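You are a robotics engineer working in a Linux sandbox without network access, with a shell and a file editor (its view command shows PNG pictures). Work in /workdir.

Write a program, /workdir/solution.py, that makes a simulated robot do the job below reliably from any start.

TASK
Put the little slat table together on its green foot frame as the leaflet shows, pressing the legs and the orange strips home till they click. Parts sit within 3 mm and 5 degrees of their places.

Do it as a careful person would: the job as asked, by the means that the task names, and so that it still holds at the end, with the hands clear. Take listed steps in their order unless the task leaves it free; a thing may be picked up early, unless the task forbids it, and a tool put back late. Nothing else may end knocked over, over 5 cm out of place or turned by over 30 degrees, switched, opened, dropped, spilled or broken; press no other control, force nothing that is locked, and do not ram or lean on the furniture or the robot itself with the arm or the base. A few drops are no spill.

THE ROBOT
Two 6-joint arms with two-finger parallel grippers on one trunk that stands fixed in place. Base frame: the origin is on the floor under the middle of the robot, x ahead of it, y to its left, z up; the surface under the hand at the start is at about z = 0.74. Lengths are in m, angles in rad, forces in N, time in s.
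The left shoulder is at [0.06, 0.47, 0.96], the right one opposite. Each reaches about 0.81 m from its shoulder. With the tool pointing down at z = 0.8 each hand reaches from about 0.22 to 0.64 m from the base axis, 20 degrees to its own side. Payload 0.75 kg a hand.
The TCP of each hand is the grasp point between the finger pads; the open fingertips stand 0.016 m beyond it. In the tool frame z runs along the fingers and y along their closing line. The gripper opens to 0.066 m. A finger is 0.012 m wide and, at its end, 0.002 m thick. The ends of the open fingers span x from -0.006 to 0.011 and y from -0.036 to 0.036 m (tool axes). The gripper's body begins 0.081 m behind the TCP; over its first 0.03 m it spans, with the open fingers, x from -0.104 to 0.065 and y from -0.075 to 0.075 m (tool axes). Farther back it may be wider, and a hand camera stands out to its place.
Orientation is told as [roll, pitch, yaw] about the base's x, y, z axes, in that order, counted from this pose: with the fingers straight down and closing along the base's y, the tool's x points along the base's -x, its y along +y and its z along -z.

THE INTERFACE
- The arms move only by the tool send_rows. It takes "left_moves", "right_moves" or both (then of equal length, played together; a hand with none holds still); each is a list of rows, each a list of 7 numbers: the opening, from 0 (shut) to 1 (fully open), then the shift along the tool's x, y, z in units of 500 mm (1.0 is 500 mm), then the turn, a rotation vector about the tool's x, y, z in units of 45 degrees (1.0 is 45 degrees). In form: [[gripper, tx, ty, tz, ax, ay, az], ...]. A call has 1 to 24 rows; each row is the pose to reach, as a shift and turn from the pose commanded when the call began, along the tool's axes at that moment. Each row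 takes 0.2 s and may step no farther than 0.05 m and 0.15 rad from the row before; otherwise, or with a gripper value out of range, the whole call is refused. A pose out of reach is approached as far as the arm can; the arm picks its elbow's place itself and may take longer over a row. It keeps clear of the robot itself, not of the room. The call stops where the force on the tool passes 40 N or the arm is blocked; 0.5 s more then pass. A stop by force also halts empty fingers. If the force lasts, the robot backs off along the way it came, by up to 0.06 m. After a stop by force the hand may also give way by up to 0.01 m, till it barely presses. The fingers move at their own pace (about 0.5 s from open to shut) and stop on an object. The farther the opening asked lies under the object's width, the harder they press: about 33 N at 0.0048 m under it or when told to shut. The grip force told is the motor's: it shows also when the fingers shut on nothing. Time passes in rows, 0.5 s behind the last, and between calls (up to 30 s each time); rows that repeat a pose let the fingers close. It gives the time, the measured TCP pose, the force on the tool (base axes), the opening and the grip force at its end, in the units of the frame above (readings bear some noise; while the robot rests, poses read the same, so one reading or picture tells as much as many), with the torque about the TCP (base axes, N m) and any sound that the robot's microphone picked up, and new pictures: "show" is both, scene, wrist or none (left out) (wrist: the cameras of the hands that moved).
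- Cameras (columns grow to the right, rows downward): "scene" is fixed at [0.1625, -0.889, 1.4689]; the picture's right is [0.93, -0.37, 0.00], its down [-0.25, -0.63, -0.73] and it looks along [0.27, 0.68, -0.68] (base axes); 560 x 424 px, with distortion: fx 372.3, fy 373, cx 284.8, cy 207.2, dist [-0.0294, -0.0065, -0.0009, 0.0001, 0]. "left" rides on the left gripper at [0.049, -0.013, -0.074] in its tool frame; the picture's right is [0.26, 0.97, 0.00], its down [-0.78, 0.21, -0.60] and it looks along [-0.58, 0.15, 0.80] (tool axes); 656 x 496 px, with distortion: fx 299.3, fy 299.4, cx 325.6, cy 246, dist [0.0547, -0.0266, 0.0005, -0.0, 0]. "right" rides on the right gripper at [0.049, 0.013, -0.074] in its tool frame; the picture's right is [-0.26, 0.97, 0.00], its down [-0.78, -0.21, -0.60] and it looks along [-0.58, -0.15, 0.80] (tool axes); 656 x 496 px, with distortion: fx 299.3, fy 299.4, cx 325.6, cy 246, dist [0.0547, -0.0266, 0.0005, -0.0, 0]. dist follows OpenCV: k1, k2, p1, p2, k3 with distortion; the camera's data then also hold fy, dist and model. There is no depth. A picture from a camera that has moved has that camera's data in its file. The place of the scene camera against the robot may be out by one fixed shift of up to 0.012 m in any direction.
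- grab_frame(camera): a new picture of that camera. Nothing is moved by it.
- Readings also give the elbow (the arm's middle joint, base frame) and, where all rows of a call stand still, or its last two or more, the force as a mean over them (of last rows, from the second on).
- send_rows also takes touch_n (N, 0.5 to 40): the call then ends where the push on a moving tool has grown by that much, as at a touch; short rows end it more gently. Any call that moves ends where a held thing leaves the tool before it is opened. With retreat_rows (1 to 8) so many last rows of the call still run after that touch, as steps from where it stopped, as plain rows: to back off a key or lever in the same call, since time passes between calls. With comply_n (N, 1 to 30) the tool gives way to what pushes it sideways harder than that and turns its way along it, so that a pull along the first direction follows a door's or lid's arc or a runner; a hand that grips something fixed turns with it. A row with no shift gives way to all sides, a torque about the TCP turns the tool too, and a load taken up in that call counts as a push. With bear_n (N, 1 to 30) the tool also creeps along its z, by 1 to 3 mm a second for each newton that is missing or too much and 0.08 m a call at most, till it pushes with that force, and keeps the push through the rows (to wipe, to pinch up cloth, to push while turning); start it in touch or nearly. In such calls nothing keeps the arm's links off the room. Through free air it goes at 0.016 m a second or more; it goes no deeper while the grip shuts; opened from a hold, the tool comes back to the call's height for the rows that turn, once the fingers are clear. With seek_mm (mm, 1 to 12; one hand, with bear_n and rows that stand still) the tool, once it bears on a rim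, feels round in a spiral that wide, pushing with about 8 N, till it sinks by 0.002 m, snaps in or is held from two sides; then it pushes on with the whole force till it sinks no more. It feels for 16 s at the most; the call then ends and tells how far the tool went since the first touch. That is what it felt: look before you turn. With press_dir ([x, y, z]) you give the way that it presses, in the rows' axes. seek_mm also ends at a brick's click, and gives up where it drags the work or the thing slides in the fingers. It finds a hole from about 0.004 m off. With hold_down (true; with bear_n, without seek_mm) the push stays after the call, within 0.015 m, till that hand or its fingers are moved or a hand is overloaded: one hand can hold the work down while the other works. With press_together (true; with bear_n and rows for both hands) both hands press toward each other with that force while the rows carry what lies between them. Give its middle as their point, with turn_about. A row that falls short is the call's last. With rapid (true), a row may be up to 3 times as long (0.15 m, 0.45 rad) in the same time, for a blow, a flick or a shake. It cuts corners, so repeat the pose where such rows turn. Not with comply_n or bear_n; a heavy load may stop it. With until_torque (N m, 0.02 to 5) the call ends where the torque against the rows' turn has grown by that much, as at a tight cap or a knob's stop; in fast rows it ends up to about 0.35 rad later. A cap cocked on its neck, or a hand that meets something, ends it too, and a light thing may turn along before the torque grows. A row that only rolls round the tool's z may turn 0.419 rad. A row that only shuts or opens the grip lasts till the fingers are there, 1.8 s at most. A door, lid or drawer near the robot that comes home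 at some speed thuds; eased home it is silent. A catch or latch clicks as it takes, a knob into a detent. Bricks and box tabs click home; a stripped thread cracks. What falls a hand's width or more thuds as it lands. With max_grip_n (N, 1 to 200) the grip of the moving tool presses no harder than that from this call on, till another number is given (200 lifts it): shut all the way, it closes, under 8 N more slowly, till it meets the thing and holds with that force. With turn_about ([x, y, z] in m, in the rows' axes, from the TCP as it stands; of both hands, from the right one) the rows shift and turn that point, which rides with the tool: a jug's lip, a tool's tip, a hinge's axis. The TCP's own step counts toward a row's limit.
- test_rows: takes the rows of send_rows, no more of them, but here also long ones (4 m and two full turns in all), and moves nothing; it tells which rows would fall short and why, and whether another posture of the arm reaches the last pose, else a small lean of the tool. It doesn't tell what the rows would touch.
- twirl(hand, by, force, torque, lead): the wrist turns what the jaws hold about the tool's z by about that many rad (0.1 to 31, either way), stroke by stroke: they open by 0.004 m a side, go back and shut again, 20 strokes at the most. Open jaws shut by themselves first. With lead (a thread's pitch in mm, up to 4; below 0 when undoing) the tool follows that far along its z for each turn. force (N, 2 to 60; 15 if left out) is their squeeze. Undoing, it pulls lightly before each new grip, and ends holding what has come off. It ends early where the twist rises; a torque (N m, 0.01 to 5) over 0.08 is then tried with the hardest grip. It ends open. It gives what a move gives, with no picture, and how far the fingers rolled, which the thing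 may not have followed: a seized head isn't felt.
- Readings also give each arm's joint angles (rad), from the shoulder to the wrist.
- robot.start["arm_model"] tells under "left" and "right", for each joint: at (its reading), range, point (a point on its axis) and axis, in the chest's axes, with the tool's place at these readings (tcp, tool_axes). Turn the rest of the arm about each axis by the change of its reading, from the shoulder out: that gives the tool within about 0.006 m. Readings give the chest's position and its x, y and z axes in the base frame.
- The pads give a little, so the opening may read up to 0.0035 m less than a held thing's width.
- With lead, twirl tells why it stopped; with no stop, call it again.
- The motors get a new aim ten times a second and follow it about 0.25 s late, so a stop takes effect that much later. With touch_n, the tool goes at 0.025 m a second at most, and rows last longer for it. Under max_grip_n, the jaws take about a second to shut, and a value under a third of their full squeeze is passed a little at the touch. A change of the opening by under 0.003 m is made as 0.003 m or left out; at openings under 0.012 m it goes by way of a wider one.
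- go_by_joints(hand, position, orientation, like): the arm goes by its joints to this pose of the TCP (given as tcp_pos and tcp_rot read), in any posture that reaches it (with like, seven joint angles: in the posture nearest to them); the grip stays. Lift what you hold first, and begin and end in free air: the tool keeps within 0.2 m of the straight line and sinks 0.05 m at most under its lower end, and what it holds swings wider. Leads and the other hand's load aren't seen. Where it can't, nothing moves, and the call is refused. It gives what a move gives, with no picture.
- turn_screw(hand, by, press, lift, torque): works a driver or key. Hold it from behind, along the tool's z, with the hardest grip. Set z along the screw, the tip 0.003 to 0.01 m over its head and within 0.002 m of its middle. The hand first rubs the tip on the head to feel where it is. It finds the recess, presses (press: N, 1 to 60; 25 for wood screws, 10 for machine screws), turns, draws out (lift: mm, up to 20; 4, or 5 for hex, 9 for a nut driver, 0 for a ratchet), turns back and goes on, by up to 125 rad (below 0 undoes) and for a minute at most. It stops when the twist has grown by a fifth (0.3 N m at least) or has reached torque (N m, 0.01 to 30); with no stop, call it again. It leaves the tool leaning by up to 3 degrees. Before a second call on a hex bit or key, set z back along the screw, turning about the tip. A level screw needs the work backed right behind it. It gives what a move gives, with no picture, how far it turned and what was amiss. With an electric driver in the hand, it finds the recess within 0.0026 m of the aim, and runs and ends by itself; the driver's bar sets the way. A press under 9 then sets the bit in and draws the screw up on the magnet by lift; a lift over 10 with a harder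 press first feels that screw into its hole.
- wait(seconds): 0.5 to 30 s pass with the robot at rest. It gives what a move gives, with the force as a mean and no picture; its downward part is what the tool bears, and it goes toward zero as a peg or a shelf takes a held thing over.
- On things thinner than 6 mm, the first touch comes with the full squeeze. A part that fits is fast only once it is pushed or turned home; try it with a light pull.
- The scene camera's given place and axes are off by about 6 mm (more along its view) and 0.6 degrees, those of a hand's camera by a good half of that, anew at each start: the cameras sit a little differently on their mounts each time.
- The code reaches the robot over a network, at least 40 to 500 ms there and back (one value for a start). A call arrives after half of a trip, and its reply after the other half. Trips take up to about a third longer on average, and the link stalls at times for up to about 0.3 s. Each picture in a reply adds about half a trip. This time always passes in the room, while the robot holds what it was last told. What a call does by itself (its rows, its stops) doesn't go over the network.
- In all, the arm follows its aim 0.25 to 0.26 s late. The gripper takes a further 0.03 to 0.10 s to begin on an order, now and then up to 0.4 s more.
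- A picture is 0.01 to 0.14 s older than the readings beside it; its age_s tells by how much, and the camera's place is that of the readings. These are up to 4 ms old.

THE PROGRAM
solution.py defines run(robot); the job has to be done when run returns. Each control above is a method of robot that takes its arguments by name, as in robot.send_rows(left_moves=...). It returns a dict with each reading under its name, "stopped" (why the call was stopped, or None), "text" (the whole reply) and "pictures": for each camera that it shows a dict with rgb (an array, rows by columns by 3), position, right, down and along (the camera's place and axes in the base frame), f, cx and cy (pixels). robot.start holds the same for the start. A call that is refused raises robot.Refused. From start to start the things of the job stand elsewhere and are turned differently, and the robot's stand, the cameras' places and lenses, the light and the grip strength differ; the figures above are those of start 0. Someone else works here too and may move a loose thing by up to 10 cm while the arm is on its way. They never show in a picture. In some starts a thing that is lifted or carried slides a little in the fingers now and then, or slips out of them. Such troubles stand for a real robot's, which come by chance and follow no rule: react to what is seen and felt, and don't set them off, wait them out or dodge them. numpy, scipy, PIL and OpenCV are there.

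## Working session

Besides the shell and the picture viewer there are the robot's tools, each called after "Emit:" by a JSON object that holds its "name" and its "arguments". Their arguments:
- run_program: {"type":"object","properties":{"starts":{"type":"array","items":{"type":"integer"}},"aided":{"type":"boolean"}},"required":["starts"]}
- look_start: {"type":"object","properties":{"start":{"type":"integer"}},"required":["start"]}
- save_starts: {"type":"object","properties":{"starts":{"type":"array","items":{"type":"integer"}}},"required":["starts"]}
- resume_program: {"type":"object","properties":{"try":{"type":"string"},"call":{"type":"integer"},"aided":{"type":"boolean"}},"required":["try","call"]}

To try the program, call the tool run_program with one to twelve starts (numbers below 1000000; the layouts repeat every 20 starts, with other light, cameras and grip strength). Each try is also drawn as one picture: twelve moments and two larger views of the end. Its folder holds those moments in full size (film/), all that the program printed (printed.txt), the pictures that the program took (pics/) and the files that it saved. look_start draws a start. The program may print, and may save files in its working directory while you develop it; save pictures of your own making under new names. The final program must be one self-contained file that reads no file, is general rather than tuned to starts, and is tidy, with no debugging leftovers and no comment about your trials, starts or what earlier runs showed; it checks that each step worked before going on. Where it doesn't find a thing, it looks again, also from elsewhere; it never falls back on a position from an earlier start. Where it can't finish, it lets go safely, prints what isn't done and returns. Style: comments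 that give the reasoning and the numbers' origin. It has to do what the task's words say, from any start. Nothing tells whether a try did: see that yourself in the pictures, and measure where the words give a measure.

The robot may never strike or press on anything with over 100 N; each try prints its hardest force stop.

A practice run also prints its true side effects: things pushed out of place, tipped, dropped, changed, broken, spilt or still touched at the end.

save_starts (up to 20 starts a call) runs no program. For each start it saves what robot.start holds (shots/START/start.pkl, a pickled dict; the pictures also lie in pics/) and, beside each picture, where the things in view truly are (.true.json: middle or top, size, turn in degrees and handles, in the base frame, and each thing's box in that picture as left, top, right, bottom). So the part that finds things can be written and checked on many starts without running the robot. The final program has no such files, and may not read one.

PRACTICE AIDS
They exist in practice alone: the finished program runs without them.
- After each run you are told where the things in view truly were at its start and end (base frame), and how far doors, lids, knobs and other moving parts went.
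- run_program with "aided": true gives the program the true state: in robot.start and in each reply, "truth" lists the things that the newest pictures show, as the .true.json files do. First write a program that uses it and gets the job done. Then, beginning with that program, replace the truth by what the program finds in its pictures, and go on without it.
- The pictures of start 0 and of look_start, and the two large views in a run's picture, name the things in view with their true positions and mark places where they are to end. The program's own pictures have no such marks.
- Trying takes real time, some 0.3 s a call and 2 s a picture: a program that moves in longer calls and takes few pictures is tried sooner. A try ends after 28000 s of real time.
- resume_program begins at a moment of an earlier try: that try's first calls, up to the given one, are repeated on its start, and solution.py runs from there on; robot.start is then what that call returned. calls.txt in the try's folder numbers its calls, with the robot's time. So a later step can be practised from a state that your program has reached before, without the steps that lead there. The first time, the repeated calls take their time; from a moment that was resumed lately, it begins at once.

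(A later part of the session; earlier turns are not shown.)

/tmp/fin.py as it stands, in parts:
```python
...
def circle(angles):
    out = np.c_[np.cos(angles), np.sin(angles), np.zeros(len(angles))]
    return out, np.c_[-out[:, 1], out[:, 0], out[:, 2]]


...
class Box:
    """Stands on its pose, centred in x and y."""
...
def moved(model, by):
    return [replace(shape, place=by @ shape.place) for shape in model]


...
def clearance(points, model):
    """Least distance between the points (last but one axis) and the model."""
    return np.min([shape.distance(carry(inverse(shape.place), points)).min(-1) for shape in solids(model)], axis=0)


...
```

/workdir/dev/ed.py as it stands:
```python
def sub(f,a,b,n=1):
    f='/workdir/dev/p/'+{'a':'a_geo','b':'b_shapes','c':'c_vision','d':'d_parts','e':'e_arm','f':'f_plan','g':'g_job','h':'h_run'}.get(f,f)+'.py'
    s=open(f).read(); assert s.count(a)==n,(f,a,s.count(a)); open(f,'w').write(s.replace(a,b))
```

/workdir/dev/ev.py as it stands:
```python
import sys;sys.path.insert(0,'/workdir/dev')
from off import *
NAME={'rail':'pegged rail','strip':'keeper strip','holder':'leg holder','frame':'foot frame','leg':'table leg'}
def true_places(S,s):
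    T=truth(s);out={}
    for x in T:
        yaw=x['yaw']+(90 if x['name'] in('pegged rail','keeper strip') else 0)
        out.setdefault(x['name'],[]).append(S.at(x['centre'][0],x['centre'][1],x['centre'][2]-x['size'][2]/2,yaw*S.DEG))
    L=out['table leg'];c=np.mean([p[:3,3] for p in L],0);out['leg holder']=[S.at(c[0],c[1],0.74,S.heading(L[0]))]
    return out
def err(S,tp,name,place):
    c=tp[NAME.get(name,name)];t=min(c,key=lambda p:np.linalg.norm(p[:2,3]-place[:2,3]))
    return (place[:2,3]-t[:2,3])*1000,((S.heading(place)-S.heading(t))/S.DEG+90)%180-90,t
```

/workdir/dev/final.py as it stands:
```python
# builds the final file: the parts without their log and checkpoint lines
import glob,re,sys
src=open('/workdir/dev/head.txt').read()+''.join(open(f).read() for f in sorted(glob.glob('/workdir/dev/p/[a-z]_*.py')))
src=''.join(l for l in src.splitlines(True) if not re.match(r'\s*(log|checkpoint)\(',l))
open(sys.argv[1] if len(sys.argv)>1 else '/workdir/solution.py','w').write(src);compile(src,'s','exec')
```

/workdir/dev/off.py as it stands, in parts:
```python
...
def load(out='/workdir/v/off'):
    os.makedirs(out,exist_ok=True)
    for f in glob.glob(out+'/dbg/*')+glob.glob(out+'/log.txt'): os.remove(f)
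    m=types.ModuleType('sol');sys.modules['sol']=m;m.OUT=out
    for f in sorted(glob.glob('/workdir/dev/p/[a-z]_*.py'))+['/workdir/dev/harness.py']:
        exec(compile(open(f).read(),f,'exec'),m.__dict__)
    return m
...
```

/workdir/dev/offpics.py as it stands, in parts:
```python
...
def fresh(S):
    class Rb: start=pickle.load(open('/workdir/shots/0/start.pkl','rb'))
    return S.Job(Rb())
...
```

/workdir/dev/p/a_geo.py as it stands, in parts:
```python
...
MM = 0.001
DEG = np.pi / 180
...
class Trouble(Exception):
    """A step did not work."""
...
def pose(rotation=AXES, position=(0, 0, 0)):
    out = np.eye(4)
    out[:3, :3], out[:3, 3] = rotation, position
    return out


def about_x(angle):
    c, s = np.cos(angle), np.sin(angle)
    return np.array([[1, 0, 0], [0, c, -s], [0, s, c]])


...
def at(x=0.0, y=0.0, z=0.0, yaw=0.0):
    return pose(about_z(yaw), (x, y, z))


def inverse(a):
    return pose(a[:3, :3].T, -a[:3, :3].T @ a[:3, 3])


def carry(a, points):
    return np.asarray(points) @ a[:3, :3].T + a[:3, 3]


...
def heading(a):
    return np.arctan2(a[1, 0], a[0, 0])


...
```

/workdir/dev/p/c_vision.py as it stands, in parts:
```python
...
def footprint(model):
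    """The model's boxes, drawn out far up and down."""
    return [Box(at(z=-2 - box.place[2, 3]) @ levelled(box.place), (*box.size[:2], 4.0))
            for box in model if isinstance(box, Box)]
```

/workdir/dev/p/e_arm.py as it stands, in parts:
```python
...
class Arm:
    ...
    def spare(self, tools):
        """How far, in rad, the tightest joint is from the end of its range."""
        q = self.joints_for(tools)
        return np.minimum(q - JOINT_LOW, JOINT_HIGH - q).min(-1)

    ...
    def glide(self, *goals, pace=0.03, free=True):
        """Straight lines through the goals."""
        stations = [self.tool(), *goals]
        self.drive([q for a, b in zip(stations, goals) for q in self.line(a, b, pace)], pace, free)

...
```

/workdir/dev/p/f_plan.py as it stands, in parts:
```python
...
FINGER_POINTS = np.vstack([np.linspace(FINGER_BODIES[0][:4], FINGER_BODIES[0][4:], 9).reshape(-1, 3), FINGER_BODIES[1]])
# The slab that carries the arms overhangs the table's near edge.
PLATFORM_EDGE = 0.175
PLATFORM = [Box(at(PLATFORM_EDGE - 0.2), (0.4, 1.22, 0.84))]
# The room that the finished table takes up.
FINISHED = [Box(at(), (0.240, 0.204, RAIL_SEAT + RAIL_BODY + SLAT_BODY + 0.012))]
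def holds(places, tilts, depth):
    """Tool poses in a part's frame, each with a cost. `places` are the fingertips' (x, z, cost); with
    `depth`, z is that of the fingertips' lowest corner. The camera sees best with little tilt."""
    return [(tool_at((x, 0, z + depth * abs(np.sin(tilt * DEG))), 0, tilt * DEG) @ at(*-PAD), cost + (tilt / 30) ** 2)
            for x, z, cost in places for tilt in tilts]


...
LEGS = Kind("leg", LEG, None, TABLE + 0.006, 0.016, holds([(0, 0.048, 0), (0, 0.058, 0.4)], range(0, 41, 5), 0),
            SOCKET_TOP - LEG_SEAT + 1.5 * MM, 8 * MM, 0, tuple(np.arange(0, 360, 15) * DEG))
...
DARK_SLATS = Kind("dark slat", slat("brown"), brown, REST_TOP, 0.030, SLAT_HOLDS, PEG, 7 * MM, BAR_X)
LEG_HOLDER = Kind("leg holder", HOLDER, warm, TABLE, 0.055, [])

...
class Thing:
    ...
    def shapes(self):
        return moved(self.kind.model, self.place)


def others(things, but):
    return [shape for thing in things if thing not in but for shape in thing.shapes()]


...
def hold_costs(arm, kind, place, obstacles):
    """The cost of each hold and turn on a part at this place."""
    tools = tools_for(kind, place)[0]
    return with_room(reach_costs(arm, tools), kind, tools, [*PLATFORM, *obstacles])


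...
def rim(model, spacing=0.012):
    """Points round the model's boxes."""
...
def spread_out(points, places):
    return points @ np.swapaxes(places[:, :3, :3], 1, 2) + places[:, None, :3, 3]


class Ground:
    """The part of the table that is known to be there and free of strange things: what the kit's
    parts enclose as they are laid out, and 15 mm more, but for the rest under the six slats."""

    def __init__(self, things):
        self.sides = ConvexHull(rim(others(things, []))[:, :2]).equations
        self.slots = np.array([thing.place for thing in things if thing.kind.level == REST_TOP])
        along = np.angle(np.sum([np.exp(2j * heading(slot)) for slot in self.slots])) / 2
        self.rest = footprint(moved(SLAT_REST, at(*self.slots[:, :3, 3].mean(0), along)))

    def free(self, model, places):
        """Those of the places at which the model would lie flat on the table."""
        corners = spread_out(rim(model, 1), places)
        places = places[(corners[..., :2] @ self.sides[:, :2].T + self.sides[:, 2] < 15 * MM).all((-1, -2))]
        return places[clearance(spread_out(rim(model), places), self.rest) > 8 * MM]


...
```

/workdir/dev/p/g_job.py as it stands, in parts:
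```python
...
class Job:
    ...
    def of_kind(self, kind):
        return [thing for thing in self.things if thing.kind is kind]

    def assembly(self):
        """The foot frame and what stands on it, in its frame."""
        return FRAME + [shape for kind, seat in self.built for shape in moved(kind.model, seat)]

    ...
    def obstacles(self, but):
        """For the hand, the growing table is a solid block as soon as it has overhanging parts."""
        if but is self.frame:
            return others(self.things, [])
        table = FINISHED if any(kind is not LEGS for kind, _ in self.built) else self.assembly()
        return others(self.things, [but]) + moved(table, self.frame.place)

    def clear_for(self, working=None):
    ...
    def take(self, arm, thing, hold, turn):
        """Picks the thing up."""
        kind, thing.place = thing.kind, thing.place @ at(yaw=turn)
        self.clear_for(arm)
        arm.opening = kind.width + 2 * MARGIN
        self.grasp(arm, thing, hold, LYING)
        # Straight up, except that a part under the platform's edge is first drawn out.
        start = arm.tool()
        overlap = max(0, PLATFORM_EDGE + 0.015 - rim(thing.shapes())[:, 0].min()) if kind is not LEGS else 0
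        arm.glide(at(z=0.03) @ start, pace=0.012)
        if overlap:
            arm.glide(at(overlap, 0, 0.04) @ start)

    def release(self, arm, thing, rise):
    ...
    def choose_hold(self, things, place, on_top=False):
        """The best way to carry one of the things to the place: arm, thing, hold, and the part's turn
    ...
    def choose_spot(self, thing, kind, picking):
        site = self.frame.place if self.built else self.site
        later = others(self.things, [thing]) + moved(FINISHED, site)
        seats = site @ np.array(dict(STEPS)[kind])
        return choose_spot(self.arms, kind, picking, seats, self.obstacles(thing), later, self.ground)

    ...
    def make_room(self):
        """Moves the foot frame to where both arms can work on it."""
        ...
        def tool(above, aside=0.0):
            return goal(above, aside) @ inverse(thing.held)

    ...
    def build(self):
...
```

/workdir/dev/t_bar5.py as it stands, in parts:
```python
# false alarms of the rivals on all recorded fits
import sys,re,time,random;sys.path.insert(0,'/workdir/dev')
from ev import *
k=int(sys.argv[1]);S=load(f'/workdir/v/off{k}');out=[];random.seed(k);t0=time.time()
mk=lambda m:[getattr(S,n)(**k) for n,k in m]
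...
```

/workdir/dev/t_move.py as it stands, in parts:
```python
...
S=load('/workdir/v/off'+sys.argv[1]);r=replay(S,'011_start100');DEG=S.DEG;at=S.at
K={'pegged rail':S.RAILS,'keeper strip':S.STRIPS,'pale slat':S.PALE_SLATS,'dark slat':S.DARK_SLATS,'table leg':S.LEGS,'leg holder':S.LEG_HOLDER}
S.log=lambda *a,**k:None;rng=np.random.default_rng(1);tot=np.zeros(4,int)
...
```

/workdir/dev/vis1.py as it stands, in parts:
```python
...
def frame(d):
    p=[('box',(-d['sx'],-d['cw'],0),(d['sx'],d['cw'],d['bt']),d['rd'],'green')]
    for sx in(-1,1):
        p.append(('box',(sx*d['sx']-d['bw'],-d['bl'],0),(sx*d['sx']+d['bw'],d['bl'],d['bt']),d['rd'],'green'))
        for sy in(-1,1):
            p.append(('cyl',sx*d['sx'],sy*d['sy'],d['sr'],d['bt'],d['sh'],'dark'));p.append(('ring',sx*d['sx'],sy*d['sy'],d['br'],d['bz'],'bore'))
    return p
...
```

```bash
cd /workdir; for d in runs/0[23][0-9]_start*; do if [ -f $d/printed.txt ]; then n=$(grep -E "^(Fitting|Moving|Setting|Giving)" $d/printed.txt | tr '\n' ' ' | cut -c1-210); [ -n "$n" ] && echo "$(basename $d): $n"; fi; done | tail -45
```

```text
023_start403: Moving the foot frame: the foot frame is not where it was. 
023_start408: Moving the foot frame: the right arm stopped: stopped in row 5 (right hand): the held thing left the tool; the commanded pose is now the measured one. Moving the foot frame: the right arm stopped: stopped in ro
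023_start409: Fitting a rail: the rail is not where it was. 
023_start412: Fitting a strip: the strip is not where it was. Fitting a strip: the right arm stopped: stopped in row 5 (right hand): the held thing left the tool; the commanded pose is now the measured one. Fitting a strip: 
023_start414: Moving the strip: the right arm stopped: stopped in row 5 (right hand): the held thing left the tool; the commanded pose is now the measured one. 
023_start415: Fitting a dark slat: the left hand has met something. Fitting a dark slat: the left hand has met something. Fitting a dark slat: the left hand has met something. Fitting a dark slat: the left hand has met somet
023_start416: Fitting a dark slat: the left hand has met something. Fitting a dark slat: the left hand has met something. Fitting a dark slat: the left hand has met something. Fitting a dark slat: the left hand has met somet
023_start418: Fitting a leg: the leg is not where it was. 
024_start412: Fitting a pale slat: the left arm stopped: stopped in row 4 (left hand): the held thing left the tool; the commanded pose is now the measured one. Fitting a pale slat: the left arm stopped: stopped in row 5 (le
024_start415: Giving up: the left camera does not show its fingers clearly. Not fitted: 4 x leg, 2 x rail, 2 x dark slat, 4 x pale slat, 2 x strip. 
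024_start416: Moving the rail: the right arm stopped: stopped in row 4 (right hand): the held thing left the tool; the commanded pose is now the measured one. Fitting a dark slat: the left hand has met something. Fitting a d
025_start412: Setting a pale slat right: the pale slat cannot be brought within reach. Setting a pale slat right: the pale slat cannot be brought within reach. Setting a pale slat right: the pale slat cannot be brought withi
027_start307: Setting a strip right: the strip is not where it was. Setting a strip right: the right arm stopped: stopped in row 6 (right hand): the held thing left the tool; the commanded pose is now the measured one. 
028_start307: Setting a strip right: the strip is not where it was. Setting a strip right: the right arm stopped: stopped in row 5 (right hand): the held thing left the tool; the commanded pose is now the measured one. 
030_start510: Giving up: not all parts of the kit are to be seen. Not fitted: 4 x leg, 2 x rail, 2 x dark slat, 4 x pale slat, 2 x strip. 
030_start513: Fitting a rail: the right arm stopped: stopped in row 1 (right hand): the held thing left the tool; the commanded pose is now the measured one. 
030_start515: Fitting a strip: it is not right down on its seat. Fitting a strip: it is not right down on its seat. Fitting a strip: the strip is not where it was. Giving up: the strip cannot be brought within reach. Not fit
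030_start517: Fitting a strip: the right arm stopped: stopped in row 1 (right hand): the held thing left the tool; the commanded pose is now the measured one. 
030_start519: Giving up: not all parts of the kit are to be seen. Not fitted: 4 x leg, 2 x rail, 2 x dark slat, 4 x pale slat, 2 x strip. 
030_start522: Fitting a dark slat: the left arm stopped: stopped in row 4 (left hand): the held thing left the tool; the commanded pose is now the measured one. Fitting a pale slat: the left arm stopped: stopped in row 5 (le
033_start603: Fitting a pale slat: the left arm stopped: stopped in row 1 (left hand): the held thing left the tool; the commanded pose is now the measured one. Fitting a pale slat: the left arm stopped: stopped in row 4 (le
033_start608: Fitting a rail: the rail is not where it was. 
033_start610: Fitting a dark slat: the left arm stopped: stopped in row 4 (left hand): the held thing left the tool; the commanded pose is now the measured one. 
033_start611: Moving the foot frame: the foot frame is not where it was. Fitting a leg: it is not right down on its seat. 
033_start614: Fitting a rail: the rail is not where it was. 
033_start615: Fitting a strip: it is not right down on its seat. Fitting a strip: the strip is not where it was. Setting a strip right: the strip has rolled out of reach. Giving up: the strip cannot be brought within reach. 
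034_start701: Moving the rail: the right arm stopped: stopped in row 8 (right hand): the held thing left the tool; the commanded pose is now the measured one. 
034_start702: Fitting a pale slat: the left arm stopped: stopped in row 4 (left hand): the held thing left the tool; the commanded pose is now the measured one. 
034_start704: Moving the rail: the right arm stopped: stopped in row 1 (right hand): the held thing left the tool; the commanded pose is now the measured one. 
034_start711: Moving the foot frame: the left arm stopped: stopped in row 4 (left hand): the held thing left the tool; the commanded pose is now the measured one. Fitting a rail: the rail is not where it was. Fitting a pale 
034_start712: Fitting a rail: the right arm stopped: stopped in row 5 (right hand): the held thing left the tool; the commanded pose is now the measured one. 
034_start715: Fitting a rail: the rail is not where it was. Giving up: the rail cannot be brought within reach. Not fitted: 1 x rail, 2 x dark slat, 4 x pale slat, 2 x strip. 
034_start717: Fitting a rail: the rail is not where it was. 
```

```bash
cd /workdir; cp -r dev/p dev/p_v4; cat > dev/t_states.py <<'E'
"""caches, for each layout, the state before each mount"""
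import sys,time;sys.path.insert(0,'/workdir/dev')
from offpics import *
S=load('/workdir/v/off'+sys.argv[1]);DEG=S.DEG;at=S.at
K={'pegged rail':S.RAILS,'keeper strip':S.STRIPS,'pale slat':S.PALE_SLATS,'dark slat':S.DARK_SLATS,'table leg':S.LEGS,'leg holder':S.LEG_HOLDER}
S.log=lambda *a,**k:None;S.checkpoint=lambda j:None
os.makedirs('/workdir/v/states',exist_ok=True)
for s in range(int(sys.argv[1]),20,2):
    job=fresh(S);t=time.time()
    tp=true_places(S,s);job.things=things=[S.Thing(K[n],p) for n in K for p in tp[n]];job.frame=frame=S.Thing(S.FOOT,tp['foot frame'][0]);job.ground=S.Ground([frame,*things])
    out=dict(start=[(x.kind.name,x.place) for x in [frame,*things]],steps=[])
    def shift(thing,choose): thing.place=choose()
    job.shift=shift
    def mount(kind,seat):
        w=job.choose_hold(job.of_kind(kind),frame.place@seat,kind is not S.LEGS)
        th=w[1] if w else job.of_kind(kind)[0]
        out['steps'].append(dict(kind=kind.name,seat=seat,k=job.things.index(th),frame=frame.place,things=[(x.kind.name,x.place) for x in job.things],built=[(k.name,x) for k,x in job.built]))
        job.things.remove(th);job.built.append((kind,seat))
    job.mount=mount
    job.make_room();job.build()
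    pickle.dump(out,open(f'/workdir/v/states/{s}.pkl','wb'));print(s,'%.0fs'%(time.time()-t),flush=True)
E
(OMP_NUM_THREADS=1 timeout 550 python dev/t_states.py 0 > /tmp/o0 2>&1 &  OMP_NUM_THREADS=1 timeout 550 python dev/t_states.py 1 > /tmp/o1 2>&1; wait); cat /tmp/o0 /tmp/o1 | tr '\n' ' '
```

```text
0 19s 2 13s 4 7s 6 11s 8 23s 10 9s 12 15s 14 22s 16 12s Traceback (most recent call last):   File "/workdir/dev/t_states.py", line 20, in <module>     job.make_room();job.build()                     ~~~~~~~~~^^   File "/workdir/dev/p/g_job.py", line 601, in build     self.mount(kind, seat)     ~~~~~~~~~~^^^^^^^^^^^^   File "/workdir/dev/t_states.py", line 15, in mount     w=job.choose_hold(job.of_kind(kind),frame.place@seat,kind is not S.LEGS)   File "/workdir/dev/p/g_job.py", line 314, in choose_hold     log("HOLD", things[0].kind.name, round(best[0], 1), *((best[1][0].side, untwist(best[1][2] @ inverse(pose(FINGERS_DOWN)))[[0, 4]] * 1000) if best[1] else ()))                 ~~~~~~^^^ IndexError: list index out of range 1 13s 3 11s 5 13s 7 16s 9 11s 11 9s 13 15s 15 11s 17 15s 19 13s 
```

```bash
cd /workdir; cat > dev/mc.py <<'E'
"""random moves of the next part; tells what the planner can do then"""
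import sys,time;sys.path.insert(0,'/workdir/dev')
from offpics import *
S=load('/workdir/v/off0');DEG=S.DEG;at=S.at;MM=S.MM;np.set_printoptions(precision=1,suppress=True)
KN={k.name:k for k in (S.FOOT,S.RAILS,S.STRIPS,S.PALE_SLATS,S.DARK_SLATS,S.LEGS,S.LEG_HOLDER)}
S.log=lambda *a,**k:None;S.checkpoint=lambda j:None
def cases(kinds,n,seed=0,gap=8*MM):
    rng=np.random.default_rng(seed)
    for s in range(20):
        if not os.path.exists(f'/workdir/v/states/{s}.pkl'): continue
        st=pickle.load(open(f'/workdir/v/states/{s}.pkl','rb'));job=fresh(S)
        job.ground=S.Ground([S.Thing(KN[a],p) for a,p in st['start']])
        for step in st['steps']:
            if step['kind'] not in kinds: continue
            for i in range(n):
                job.things=[S.Thing(KN[a],p) for a,p in step['things']];job.built=[(KN[a],p) for a,p in step['built']];job.frame.place=step['frame'];job.site=step['frame']
                th=job.things[step['k']];p0=th.place
                for _ in range(30):
                    d,a=rng.uniform(.04,.10),rng.uniform(0,2*np.pi)
                    p=at(p0[0,3]+d*np.cos(a),p0[1,3]+d*np.sin(a),S.TABLE,S.heading(p0)+rng.normal()*5*DEG)
                    pts=S.rim(S.moved(th.kind.model,p))
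                    around=[*S.PLATFORM,*S.others(job.things,[th]),*S.moved(S.FRAME,job.frame.place)]+job.ground.rest
                    if S.clearance(pts,S.footprint(around))>gap: break
                else: continue
                th.place=p
                yield s,job,th,step['seat']
if __name__=='__main__':
    import collections
    C=collections.Counter();bad=[]
    for s,job,th,seat in cases(('rail','strip'),25):
        k=th.kind
        def any_hold(obs,kind=k): return any(np.isfinite(S.hold_costs(a,kind,th.place,obs)).any() for a in job.arms)
        C[k.name,'all']+=1
        if not any_hold([]): C[k.name,'unreachable']+=1;bad.append((s,k.name,'reach',th.place[:2,3]*1000,S.heading(th.place)/DEG));continue
        if any_hold(job.obstacles(th)): continue
        C[k.name,'v4 none']+=1
        fill=[S.Box(at(z=-b.place[2,3])@b.place,(*b.size[:2],b.size[2]+b.place[2,3])) if isinstance(b,S.Box) else b for b in job.assembly()]
        if any_hold(S.others(job.things,[th])+S.moved(fill,job.frame.place)): continue
        C[k.name,'filled none']+=1
        loc=S.inverse(job.frame.place)@th.place
        why='table' if any_hold(S.others(job.things,[th])) else 'others'
        C[k.name,why]+=1
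        bad.append((s,k.name,why,th.place[:2,3]*1000,loc[:2,3]*1000,round(S.heading(loc)/DEG),round(S.clearance(S.rim(th.shapes()),S.footprint(S.moved(fill,job.frame.place)))*1000)))
    for k in sorted(C): print(k,C[k])
    for b in bad: print(*b)
E
time timeout 570 python dev/mc.py
```

```text
('rail', 'all') 900
('rail', 'filled none') 3
('rail', 'others') 3
('rail', 'unreachable') 1
('rail', 'v4 none') 54
('strip', 'all') 950
('strip', 'filled none') 13
('strip', 'table') 13
('strip', 'unreachable') 20
('strip', 'v4 none') 13
0 strip reach [ 227.4 -515. ] 85.6116085037484
0 strip reach [ 210.2 -513.6] 83.52749738830299
0 strip reach [ 250.6 -484.8] 90.24984390242415
0 strip reach [ 245.5 -499.2] 89.81954692250898
0 strip reach [ 206.8 -484.1] 89.52254123603217
0 strip reach [ 206.5 -508. ] 89.50341985160243
1 strip table [ 433.3 -136.5] [-115.   116.6] -155 4
2 rail others [ 337.  -406.6] [-243.7  339. ] -130 246
2 strip table [235.4 -69.8] [ 79.6 200.3] 117 5
2 strip table [ 240.5 -108.6] [ 46.6 221.4] 122 28
2 strip reach [ 217.7 -158.9] -102.73427068441016
2 strip table [ 239.5 -122.9] [ 36.3 231.3] 123 39
2 strip reach [ 233.9 -143.2] -100.29401679810789
3 rail others [ 293.9 -297.3] [-83.5 292.8] -150 145
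7 strip reach [ 695.4 -474.9] -69.09656173179654
7 strip reach [ 735.7 -416.4] -58.20567563502278
7 strip reach [ 726.4 -390.6] -64.1517806204566
7 strip reach [ 732.6 -405.9] -55.4308907003158
7 strip reach [ 721.5 -442.1] -60.33924993271386
7 strip reach [ 669.7 -379.3] -63.86601645576872
7 strip reach [ 723.1 -441.3] -59.44617006053501
7 strip reach [ 695.2 -441.9] -64.90621971494062
7 strip reach [ 717.5 -436.7] -55.59448151018815
9 strip table [ 334.6 -151.2] [-50.4 166. ] -163 35
9 strip table [ 287.9 -119.4] [  4.4 152.1] -172 27
12 strip table [ 343.8 -142.9] [-13.9 168.6] -168 36
13 strip table [ 320.9 -229.7] [-165.1   71.9] -106 27
13 strip reach [ 224.7 -455.2] -104.34812253218206
13 strip reach [ 215.3 -421.9] -100.3046723133469
13 strip reach [ 216.2 -465.9] -100.74613088182724
15 rail reach [ 649.9 -293. ] 92.45712902342858
16 strip table [ 393.1 -217.6] [-167.1   -4.2] -105 11
16 strip table [ 290.5 -215.7] [-130.2   91.5] -110 -1
16 strip table [ 298.6 -224.5] [-141.3   87. ] -109 8
16 strip table [ 358.9 -224.8] [-162.2   30.4] -109 8
16 strip table [ 326.1 -218.7] [-145.2   59.1] -111 0
17 rail others [ 314.5 -243.5] [-72.8 207.2] -139 48
real	1m51.275s
user	1m36.039s
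sys	0m11.524s
```

```bash
cd /workdir; cat > dev/mc2.py <<'E'
from mc import *
import collections
C=collections.Counter()
def variant(kind,xs,tilts,rolls=(0,)):
    z=3*MM
    H=[(S.pose(S.about_x(r*DEG),(0,0,.006))@at(z=-.006)@h,c) for h,c in S.holds([(x,z,9) for x in xs],tilts,S.TIP) for r in rolls]
    return S.replace(kind,holds=H)
V={k:{'x90':variant(k,np.linspace(-.09,.09,7),range(-20,41,10)),'t-30':variant(k,np.linspace(-.075,.075,7),range(-30,41,10)),'both':variant(k,np.linspace(-.09,.09,7),range(-30,41,10)),'all':variant(k,np.linspace(-.09,.09,7),range(-40,41,10),(-15,0,15))} for k in (S.RAILS,S.STRIPS)}
for s,job,th,seat in cases(('rail','strip'),25):
    k=th.kind
    def any_hold(obs,kind=k): return any(np.isfinite(S.hold_costs(a,kind,th.place,obs)).any() for a in job.arms)
    fill=[S.Box(at(z=-b.place[2,3])@b.place,(*b.size[:2],b.size[2]+b.place[2,3])) if isinstance(b,S.Box) else b for b in job.assembly()]
    obs=S.others(job.things,[th])+S.moved(fill,job.frame.place)
    roofs=S.moved([b for b in job.assembly() if isinstance(b,S.Box) and b.place[2,3]>.05],job.frame.place)
    if any_hold(obs):
        if roofs and S.clearance(S.rim(th.shapes()),S.footprint(roofs))<3*MM: C[k.name,'under roof']+=1
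        continue
    C[k.name,'none']+=1
    for n,v in V[k].items(): C[k.name,'none '+n]+=not any_hold(obs,v)
for k in sorted(C): print(k,C[k])
E
cd dev; time timeout 570 python mc2.py
```

```text
('rail', 'none') 4
('rail', 'none all') 0
('rail', 'none both') 3
('rail', 'none t-30') 4
('rail', 'none x90') 3
('strip', 'none') 33
('strip', 'none all') 3
('strip', 'none both') 27
('strip', 'none t-30') 33
('strip', 'none x90') 28
('strip', 'under roof') 17
real	2m57.039s
user	2m48.736s
sys	0m2.350s
```

```bash
cd /workdir/dev; python - <<'E'
from ed import sub
sub('f','''class Ground:
''','''def filled(model):
    """The model with the room under its boxes filled in, which is shut to a hand that comes from above."""
    return [Box(at(z=-shape.place[2, 3]) @ shape.place, np.add(shape.size, (0, 0, shape.place[2, 3])))
            if isinstance(shape, Box) else shape for shape in model]


def way_out(model, roofs):
    """The shortest level shift that leaves the model 15 mm clear of what hangs over it."""
    ways = circle(np.arange(0, 360, 15) * DEG)[0]
    shifts = np.array([at(*far * way) for far in np.arange(0, 0.1, 5 * MM) for way in ways])
    return shifts[np.minimum(clearance(spread_out(rim(model), shifts), footprint(roofs)), 0.015).argmax()]


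class Ground:
''')
sub('g','''        """For the hand, the growing table is a solid block as soon as it has overhanging parts."""
        if but is self.frame:
            return others(self.things, [])
        table = FINISHED if any(kind is not LEGS for kind, _ in self.built) else self.assembly()
        return others(self.things, [but]) + moved(table, self.frame.place)
''','''        table = [] if but is self.frame else moved(filled(self.assembly()), self.frame.place)
        return others(self.things, [but]) + table
''')
sub('g','''        # Straight up, except that a part under the platform's edge is first drawn out.
        start = arm.tool()
        overlap = max(0, PLATFORM_EDGE + 0.015 - rim(thing.shapes())[:, 0].min()) if kind is not LEGS else 0
        arm.glide(at(z=0.03) @ start, pace=0.012)
        if overlap:
            arm.glide(at(overlap, 0, 0.04) @ start)
''','''        # Straight up, except that a part under the platform's edge or the table's top is first drawn out.
        start, table = arm.tool(), moved(self.assembly(), self.frame.place)
        roofs = PLATFORM + [shape for shape in table if shape.place[2, 3] > thing.place[2, 3] + 0.05]
        shift = at() if kind is LEGS else way_out(thing.shapes(), roofs)
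        arm.glide(at(z=0.03) @ start, pace=0.012)
        if shift[:3, 3].any():
            arm.glide(at(z=0.04) @ shift @ start)
''')
sub('f','''PLATFORM_EDGE = 0.175
PLATFORM = [Box(at(PLATFORM_EDGE - 0.2), (0.4, 1.22, 0.84))]''','''PLATFORM = [Box(at(-0.025), (0.4, 1.22, 0.84))]''')
sub('f',"# The slab that carries the arms overhangs the table's near edge.","# The slab that carries the arms overhangs the table's near edge, up to x = 0.175.")
E
grep -n PLATFORM_EDGE p/*.py harness.py
cat > mc3.py <<'E'
from mc import *
import collections
C=collections.Counter()
def check(s,job,th,seat,tag):
    k=th.kind;w=job.choose_hold([th],job.frame.place@seat,True);C[tag,k.name,'all']+=1
    if w is None:
        C[tag,k.name,'detour']+=1
        try:
            picking=[S.hold_costs(a,k,th.place,job.obstacles(th)) for a in job.arms]
            if not any(np.isfinite(p).any() for p in picking): raise S.Trouble('no hold')
            if C[tag,k.name,'spots']>=25: return
            C[tag,k.name,'spots']+=1
            w=job.choose_hold([th],job.choose_spot(th,k,picking))
            if w is None: raise S.Trouble('no way')
        except S.Trouble as e: C[tag,k.name,str(e)]+=1;return
    arm,_,hold,turn,_=w;tool=th.place@at(yaw=turn)@hold
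    table=S.moved(job.assembly(),job.frame.place)
    roofs=S.PLATFORM+[x for x in table if x.place[2,3]>th.place[2,3]+.05]
    sh=S.way_out(th.shapes(),roofs)
    if sh[:3,3].any():
        after=at(z=.04)@sh@tool;obs=S.PLATFORM+job.obstacles(th)
        room=S.clearance(S.carry(after,S.HAND_POINTS),obs);part=S.clearance(S.rim(S.moved(th.shapes(),sh)),S.footprint(roofs))
        path=min(S.clearance(S.rim(S.moved(th.shapes(),at(*sh[:3,3]*f+[0,0,.03+.01*f]))),S.others(job.things,[th])+table) for f in (0,.33,.67,1))
        C[tag,k.name,'drawn']+=1
        if tag=='plain' or room<.01 or part<.014 or path<.002 or arm.spare(after)<0 or np.linalg.norm(sh[:3,3])>.05: print(tag,s,k.name,sh[:2,3]*1000,'hand',round(room*1000),'part',round(part*1000),'path',round(path*1000),'spare',round(float(arm.spare(after)),2),flush=True)
for s in range(20):
    if s==18: continue
    st=pickle.load(open(f'/workdir/v/states/{s}.pkl','rb'));job=fresh(S);job.ground=S.Ground([S.Thing(KN[a],p) for a,p in st['start']])
    for step in st['steps'][4:]:
        job.things=[S.Thing(KN[a],p) for a,p in step['things']];job.built=[(KN[a],p) for a,p in step['built']];job.site=job.frame.place=step['frame']
        check(s,job,job.things[step['k']],step['seat'],'plain')
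for s,job,th,seat in cases(('rail','strip'),10): check(s,job,th,seat,'moved')
for k in sorted(C): print(k,C[k])
E
time timeout 570 python mc3.py
```

```text
plain 2 strip [-5.  0.] hand 42 part 16 path 45 spare 0.46
plain 3 rail [10.  0.] hand 24 part 18 path 35 spare 0.64
plain 5 rail [15.  0.] hand 26 part 16 path 53 spare 0.42
plain 6 rail [15.  0.] hand 47 part 16 path 38 spare 0.5
plain 6 rail [5. 0.] hand 43 part 16 path 55 spare 0.24
plain 9 rail [5. 0.] hand 40 part 18 path 28 spare 0.59
plain 9 rail [5. 0.] hand 47 part 20 path 24 spare 0.54
plain 9 strip [5. 0.] hand 45 part 19 path 51 spare 0.53
plain 13 strip [15.  0.] hand 61 part 16 path 74 spare 0.34
plain 14 rail [-5.  0.] hand 35 part 16 path 25 spare 0.7
plain 15 rail [20.  0.] hand 63 part 20 path 48 spare 0.57
plain 15 strip [10.  0.] hand 95 part 19 path 98 spare 0.37
plain 16 pale slat [5. 0.] hand 29 part 15 path 39 spare 0.58
plain 17 rail [5. 0.] hand 45 part 16 path 32 spare 0.52
plain 19 strip [20.  0.] hand 50 part 18 path 95 spare 0.54
('moved', 'rail', 'all') 365
('moved', 'rail', 'detour') 6
('moved', 'rail', 'drawn') 34
('moved', 'rail', 'no hold') 4
('moved', 'rail', 'spots') 2
('moved', 'strip', 'all') 380
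('moved', 'strip', 'detour') 17
('moved', 'strip', 'drawn') 25
('moved', 'strip', 'no hold') 8
('moved', 'strip', 'spots') 9
('plain', 'dark slat', 'all') 38
('plain', 'pale slat', 'all') 76
('plain', 'pale slat', 'drawn') 1
('plain', 'rail', 'all') 38
('plain', 'rail', 'drawn') 9
('plain', 'strip', 'all') 38
('plain', 'strip', 'drawn') 5
real	3m18.733s
user	3m10.112s
sys	0m2.916s
```

```bash
cd /workdir; python dev/final.py; awk 'length>120' solution.py; wc -l solution.py; cp solution.py dev/final_v5.py; diff dev/final_v4.py solution.py
```

```text
1820 solution.py
951,953c951,952
< # The slab that carries the arms overhangs the table's near edge.
< PLATFORM_EDGE = 0.175
< PLATFORM = [Box(at(PLATFORM_EDGE - 0.2), (0.4, 1.22, 0.84))]
---
> # The slab that carries the arms overhangs the table's near edge, up to x = 0.175.
> PLATFORM = [Box(at(-0.025), (0.4, 1.22, 0.84))]
1106a1106,1118
> def filled(model):
>     """The model with the room under its boxes filled in, which is shut to a hand that comes from above."""
>     return [Box(at(z=-shape.place[2, 3]) @ shape.place, np.add(shape.size, (0, 0, shape.place[2, 3])))
>             if isinstance(shape, Box) else shape for shape in model]
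> 
> 
> def way_out(model, roofs):
>     """The shortest level shift that leaves the model 15 mm clear of what hangs over it."""
>     ways = circle(np.arange(0, 360, 15) * DEG)[0]
>     shifts = np.array([at(*far * way) for far in np.arange(0, 0.1, 5 * MM) for way in ways])
>     return shifts[np.minimum(clearance(spread_out(rim(model), shifts), footprint(roofs)), 0.015).argmax()]
> 
> 
1272,1276c1284,1285
<         """For the hand, the growing table is a solid block as soon as it has overhanging parts."""
<         if but is self.frame:
<             return others(self.things, [])
<         table = FINISHED if any(kind is not LEGS for kind, _ in self.built) else self.assembly()
<         return others(self.things, [but]) + moved(table, self.frame.place)
---
>         table = [] if but is self.frame else moved(filled(self.assembly()), self.frame.place)
>         return others(self.things, [but]) + table
1466,1468c1475,1478
<         # Straight up, except that a part under the platform's edge is first drawn out.
<         start = arm.tool()
<         overlap = max(0, PLATFORM_EDGE + 0.015 - rim(thing.shapes())[:, 0].min()) if kind is not LEGS else 0
---
>         # Straight up, except that a part under the platform's edge or the table's top is first drawn out.
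>         start, table = arm.tool(), moved(self.assembly(), self.frame.place)
>         roofs = PLATFORM + [shape for shape in table if shape.place[2, 3] > thing.place[2, 3] + 0.05]
>         shift = at() if kind is LEGS else way_out(thing.shapes(), roofs)
1470,1471c1480,1481
<         if overlap:
<             arm.glide(at(overlap, 0, 0.04) @ start)
---
>         if shift[:3, 3].any():
>             arm.glide(at(z=0.04) @ shift @ start)
```

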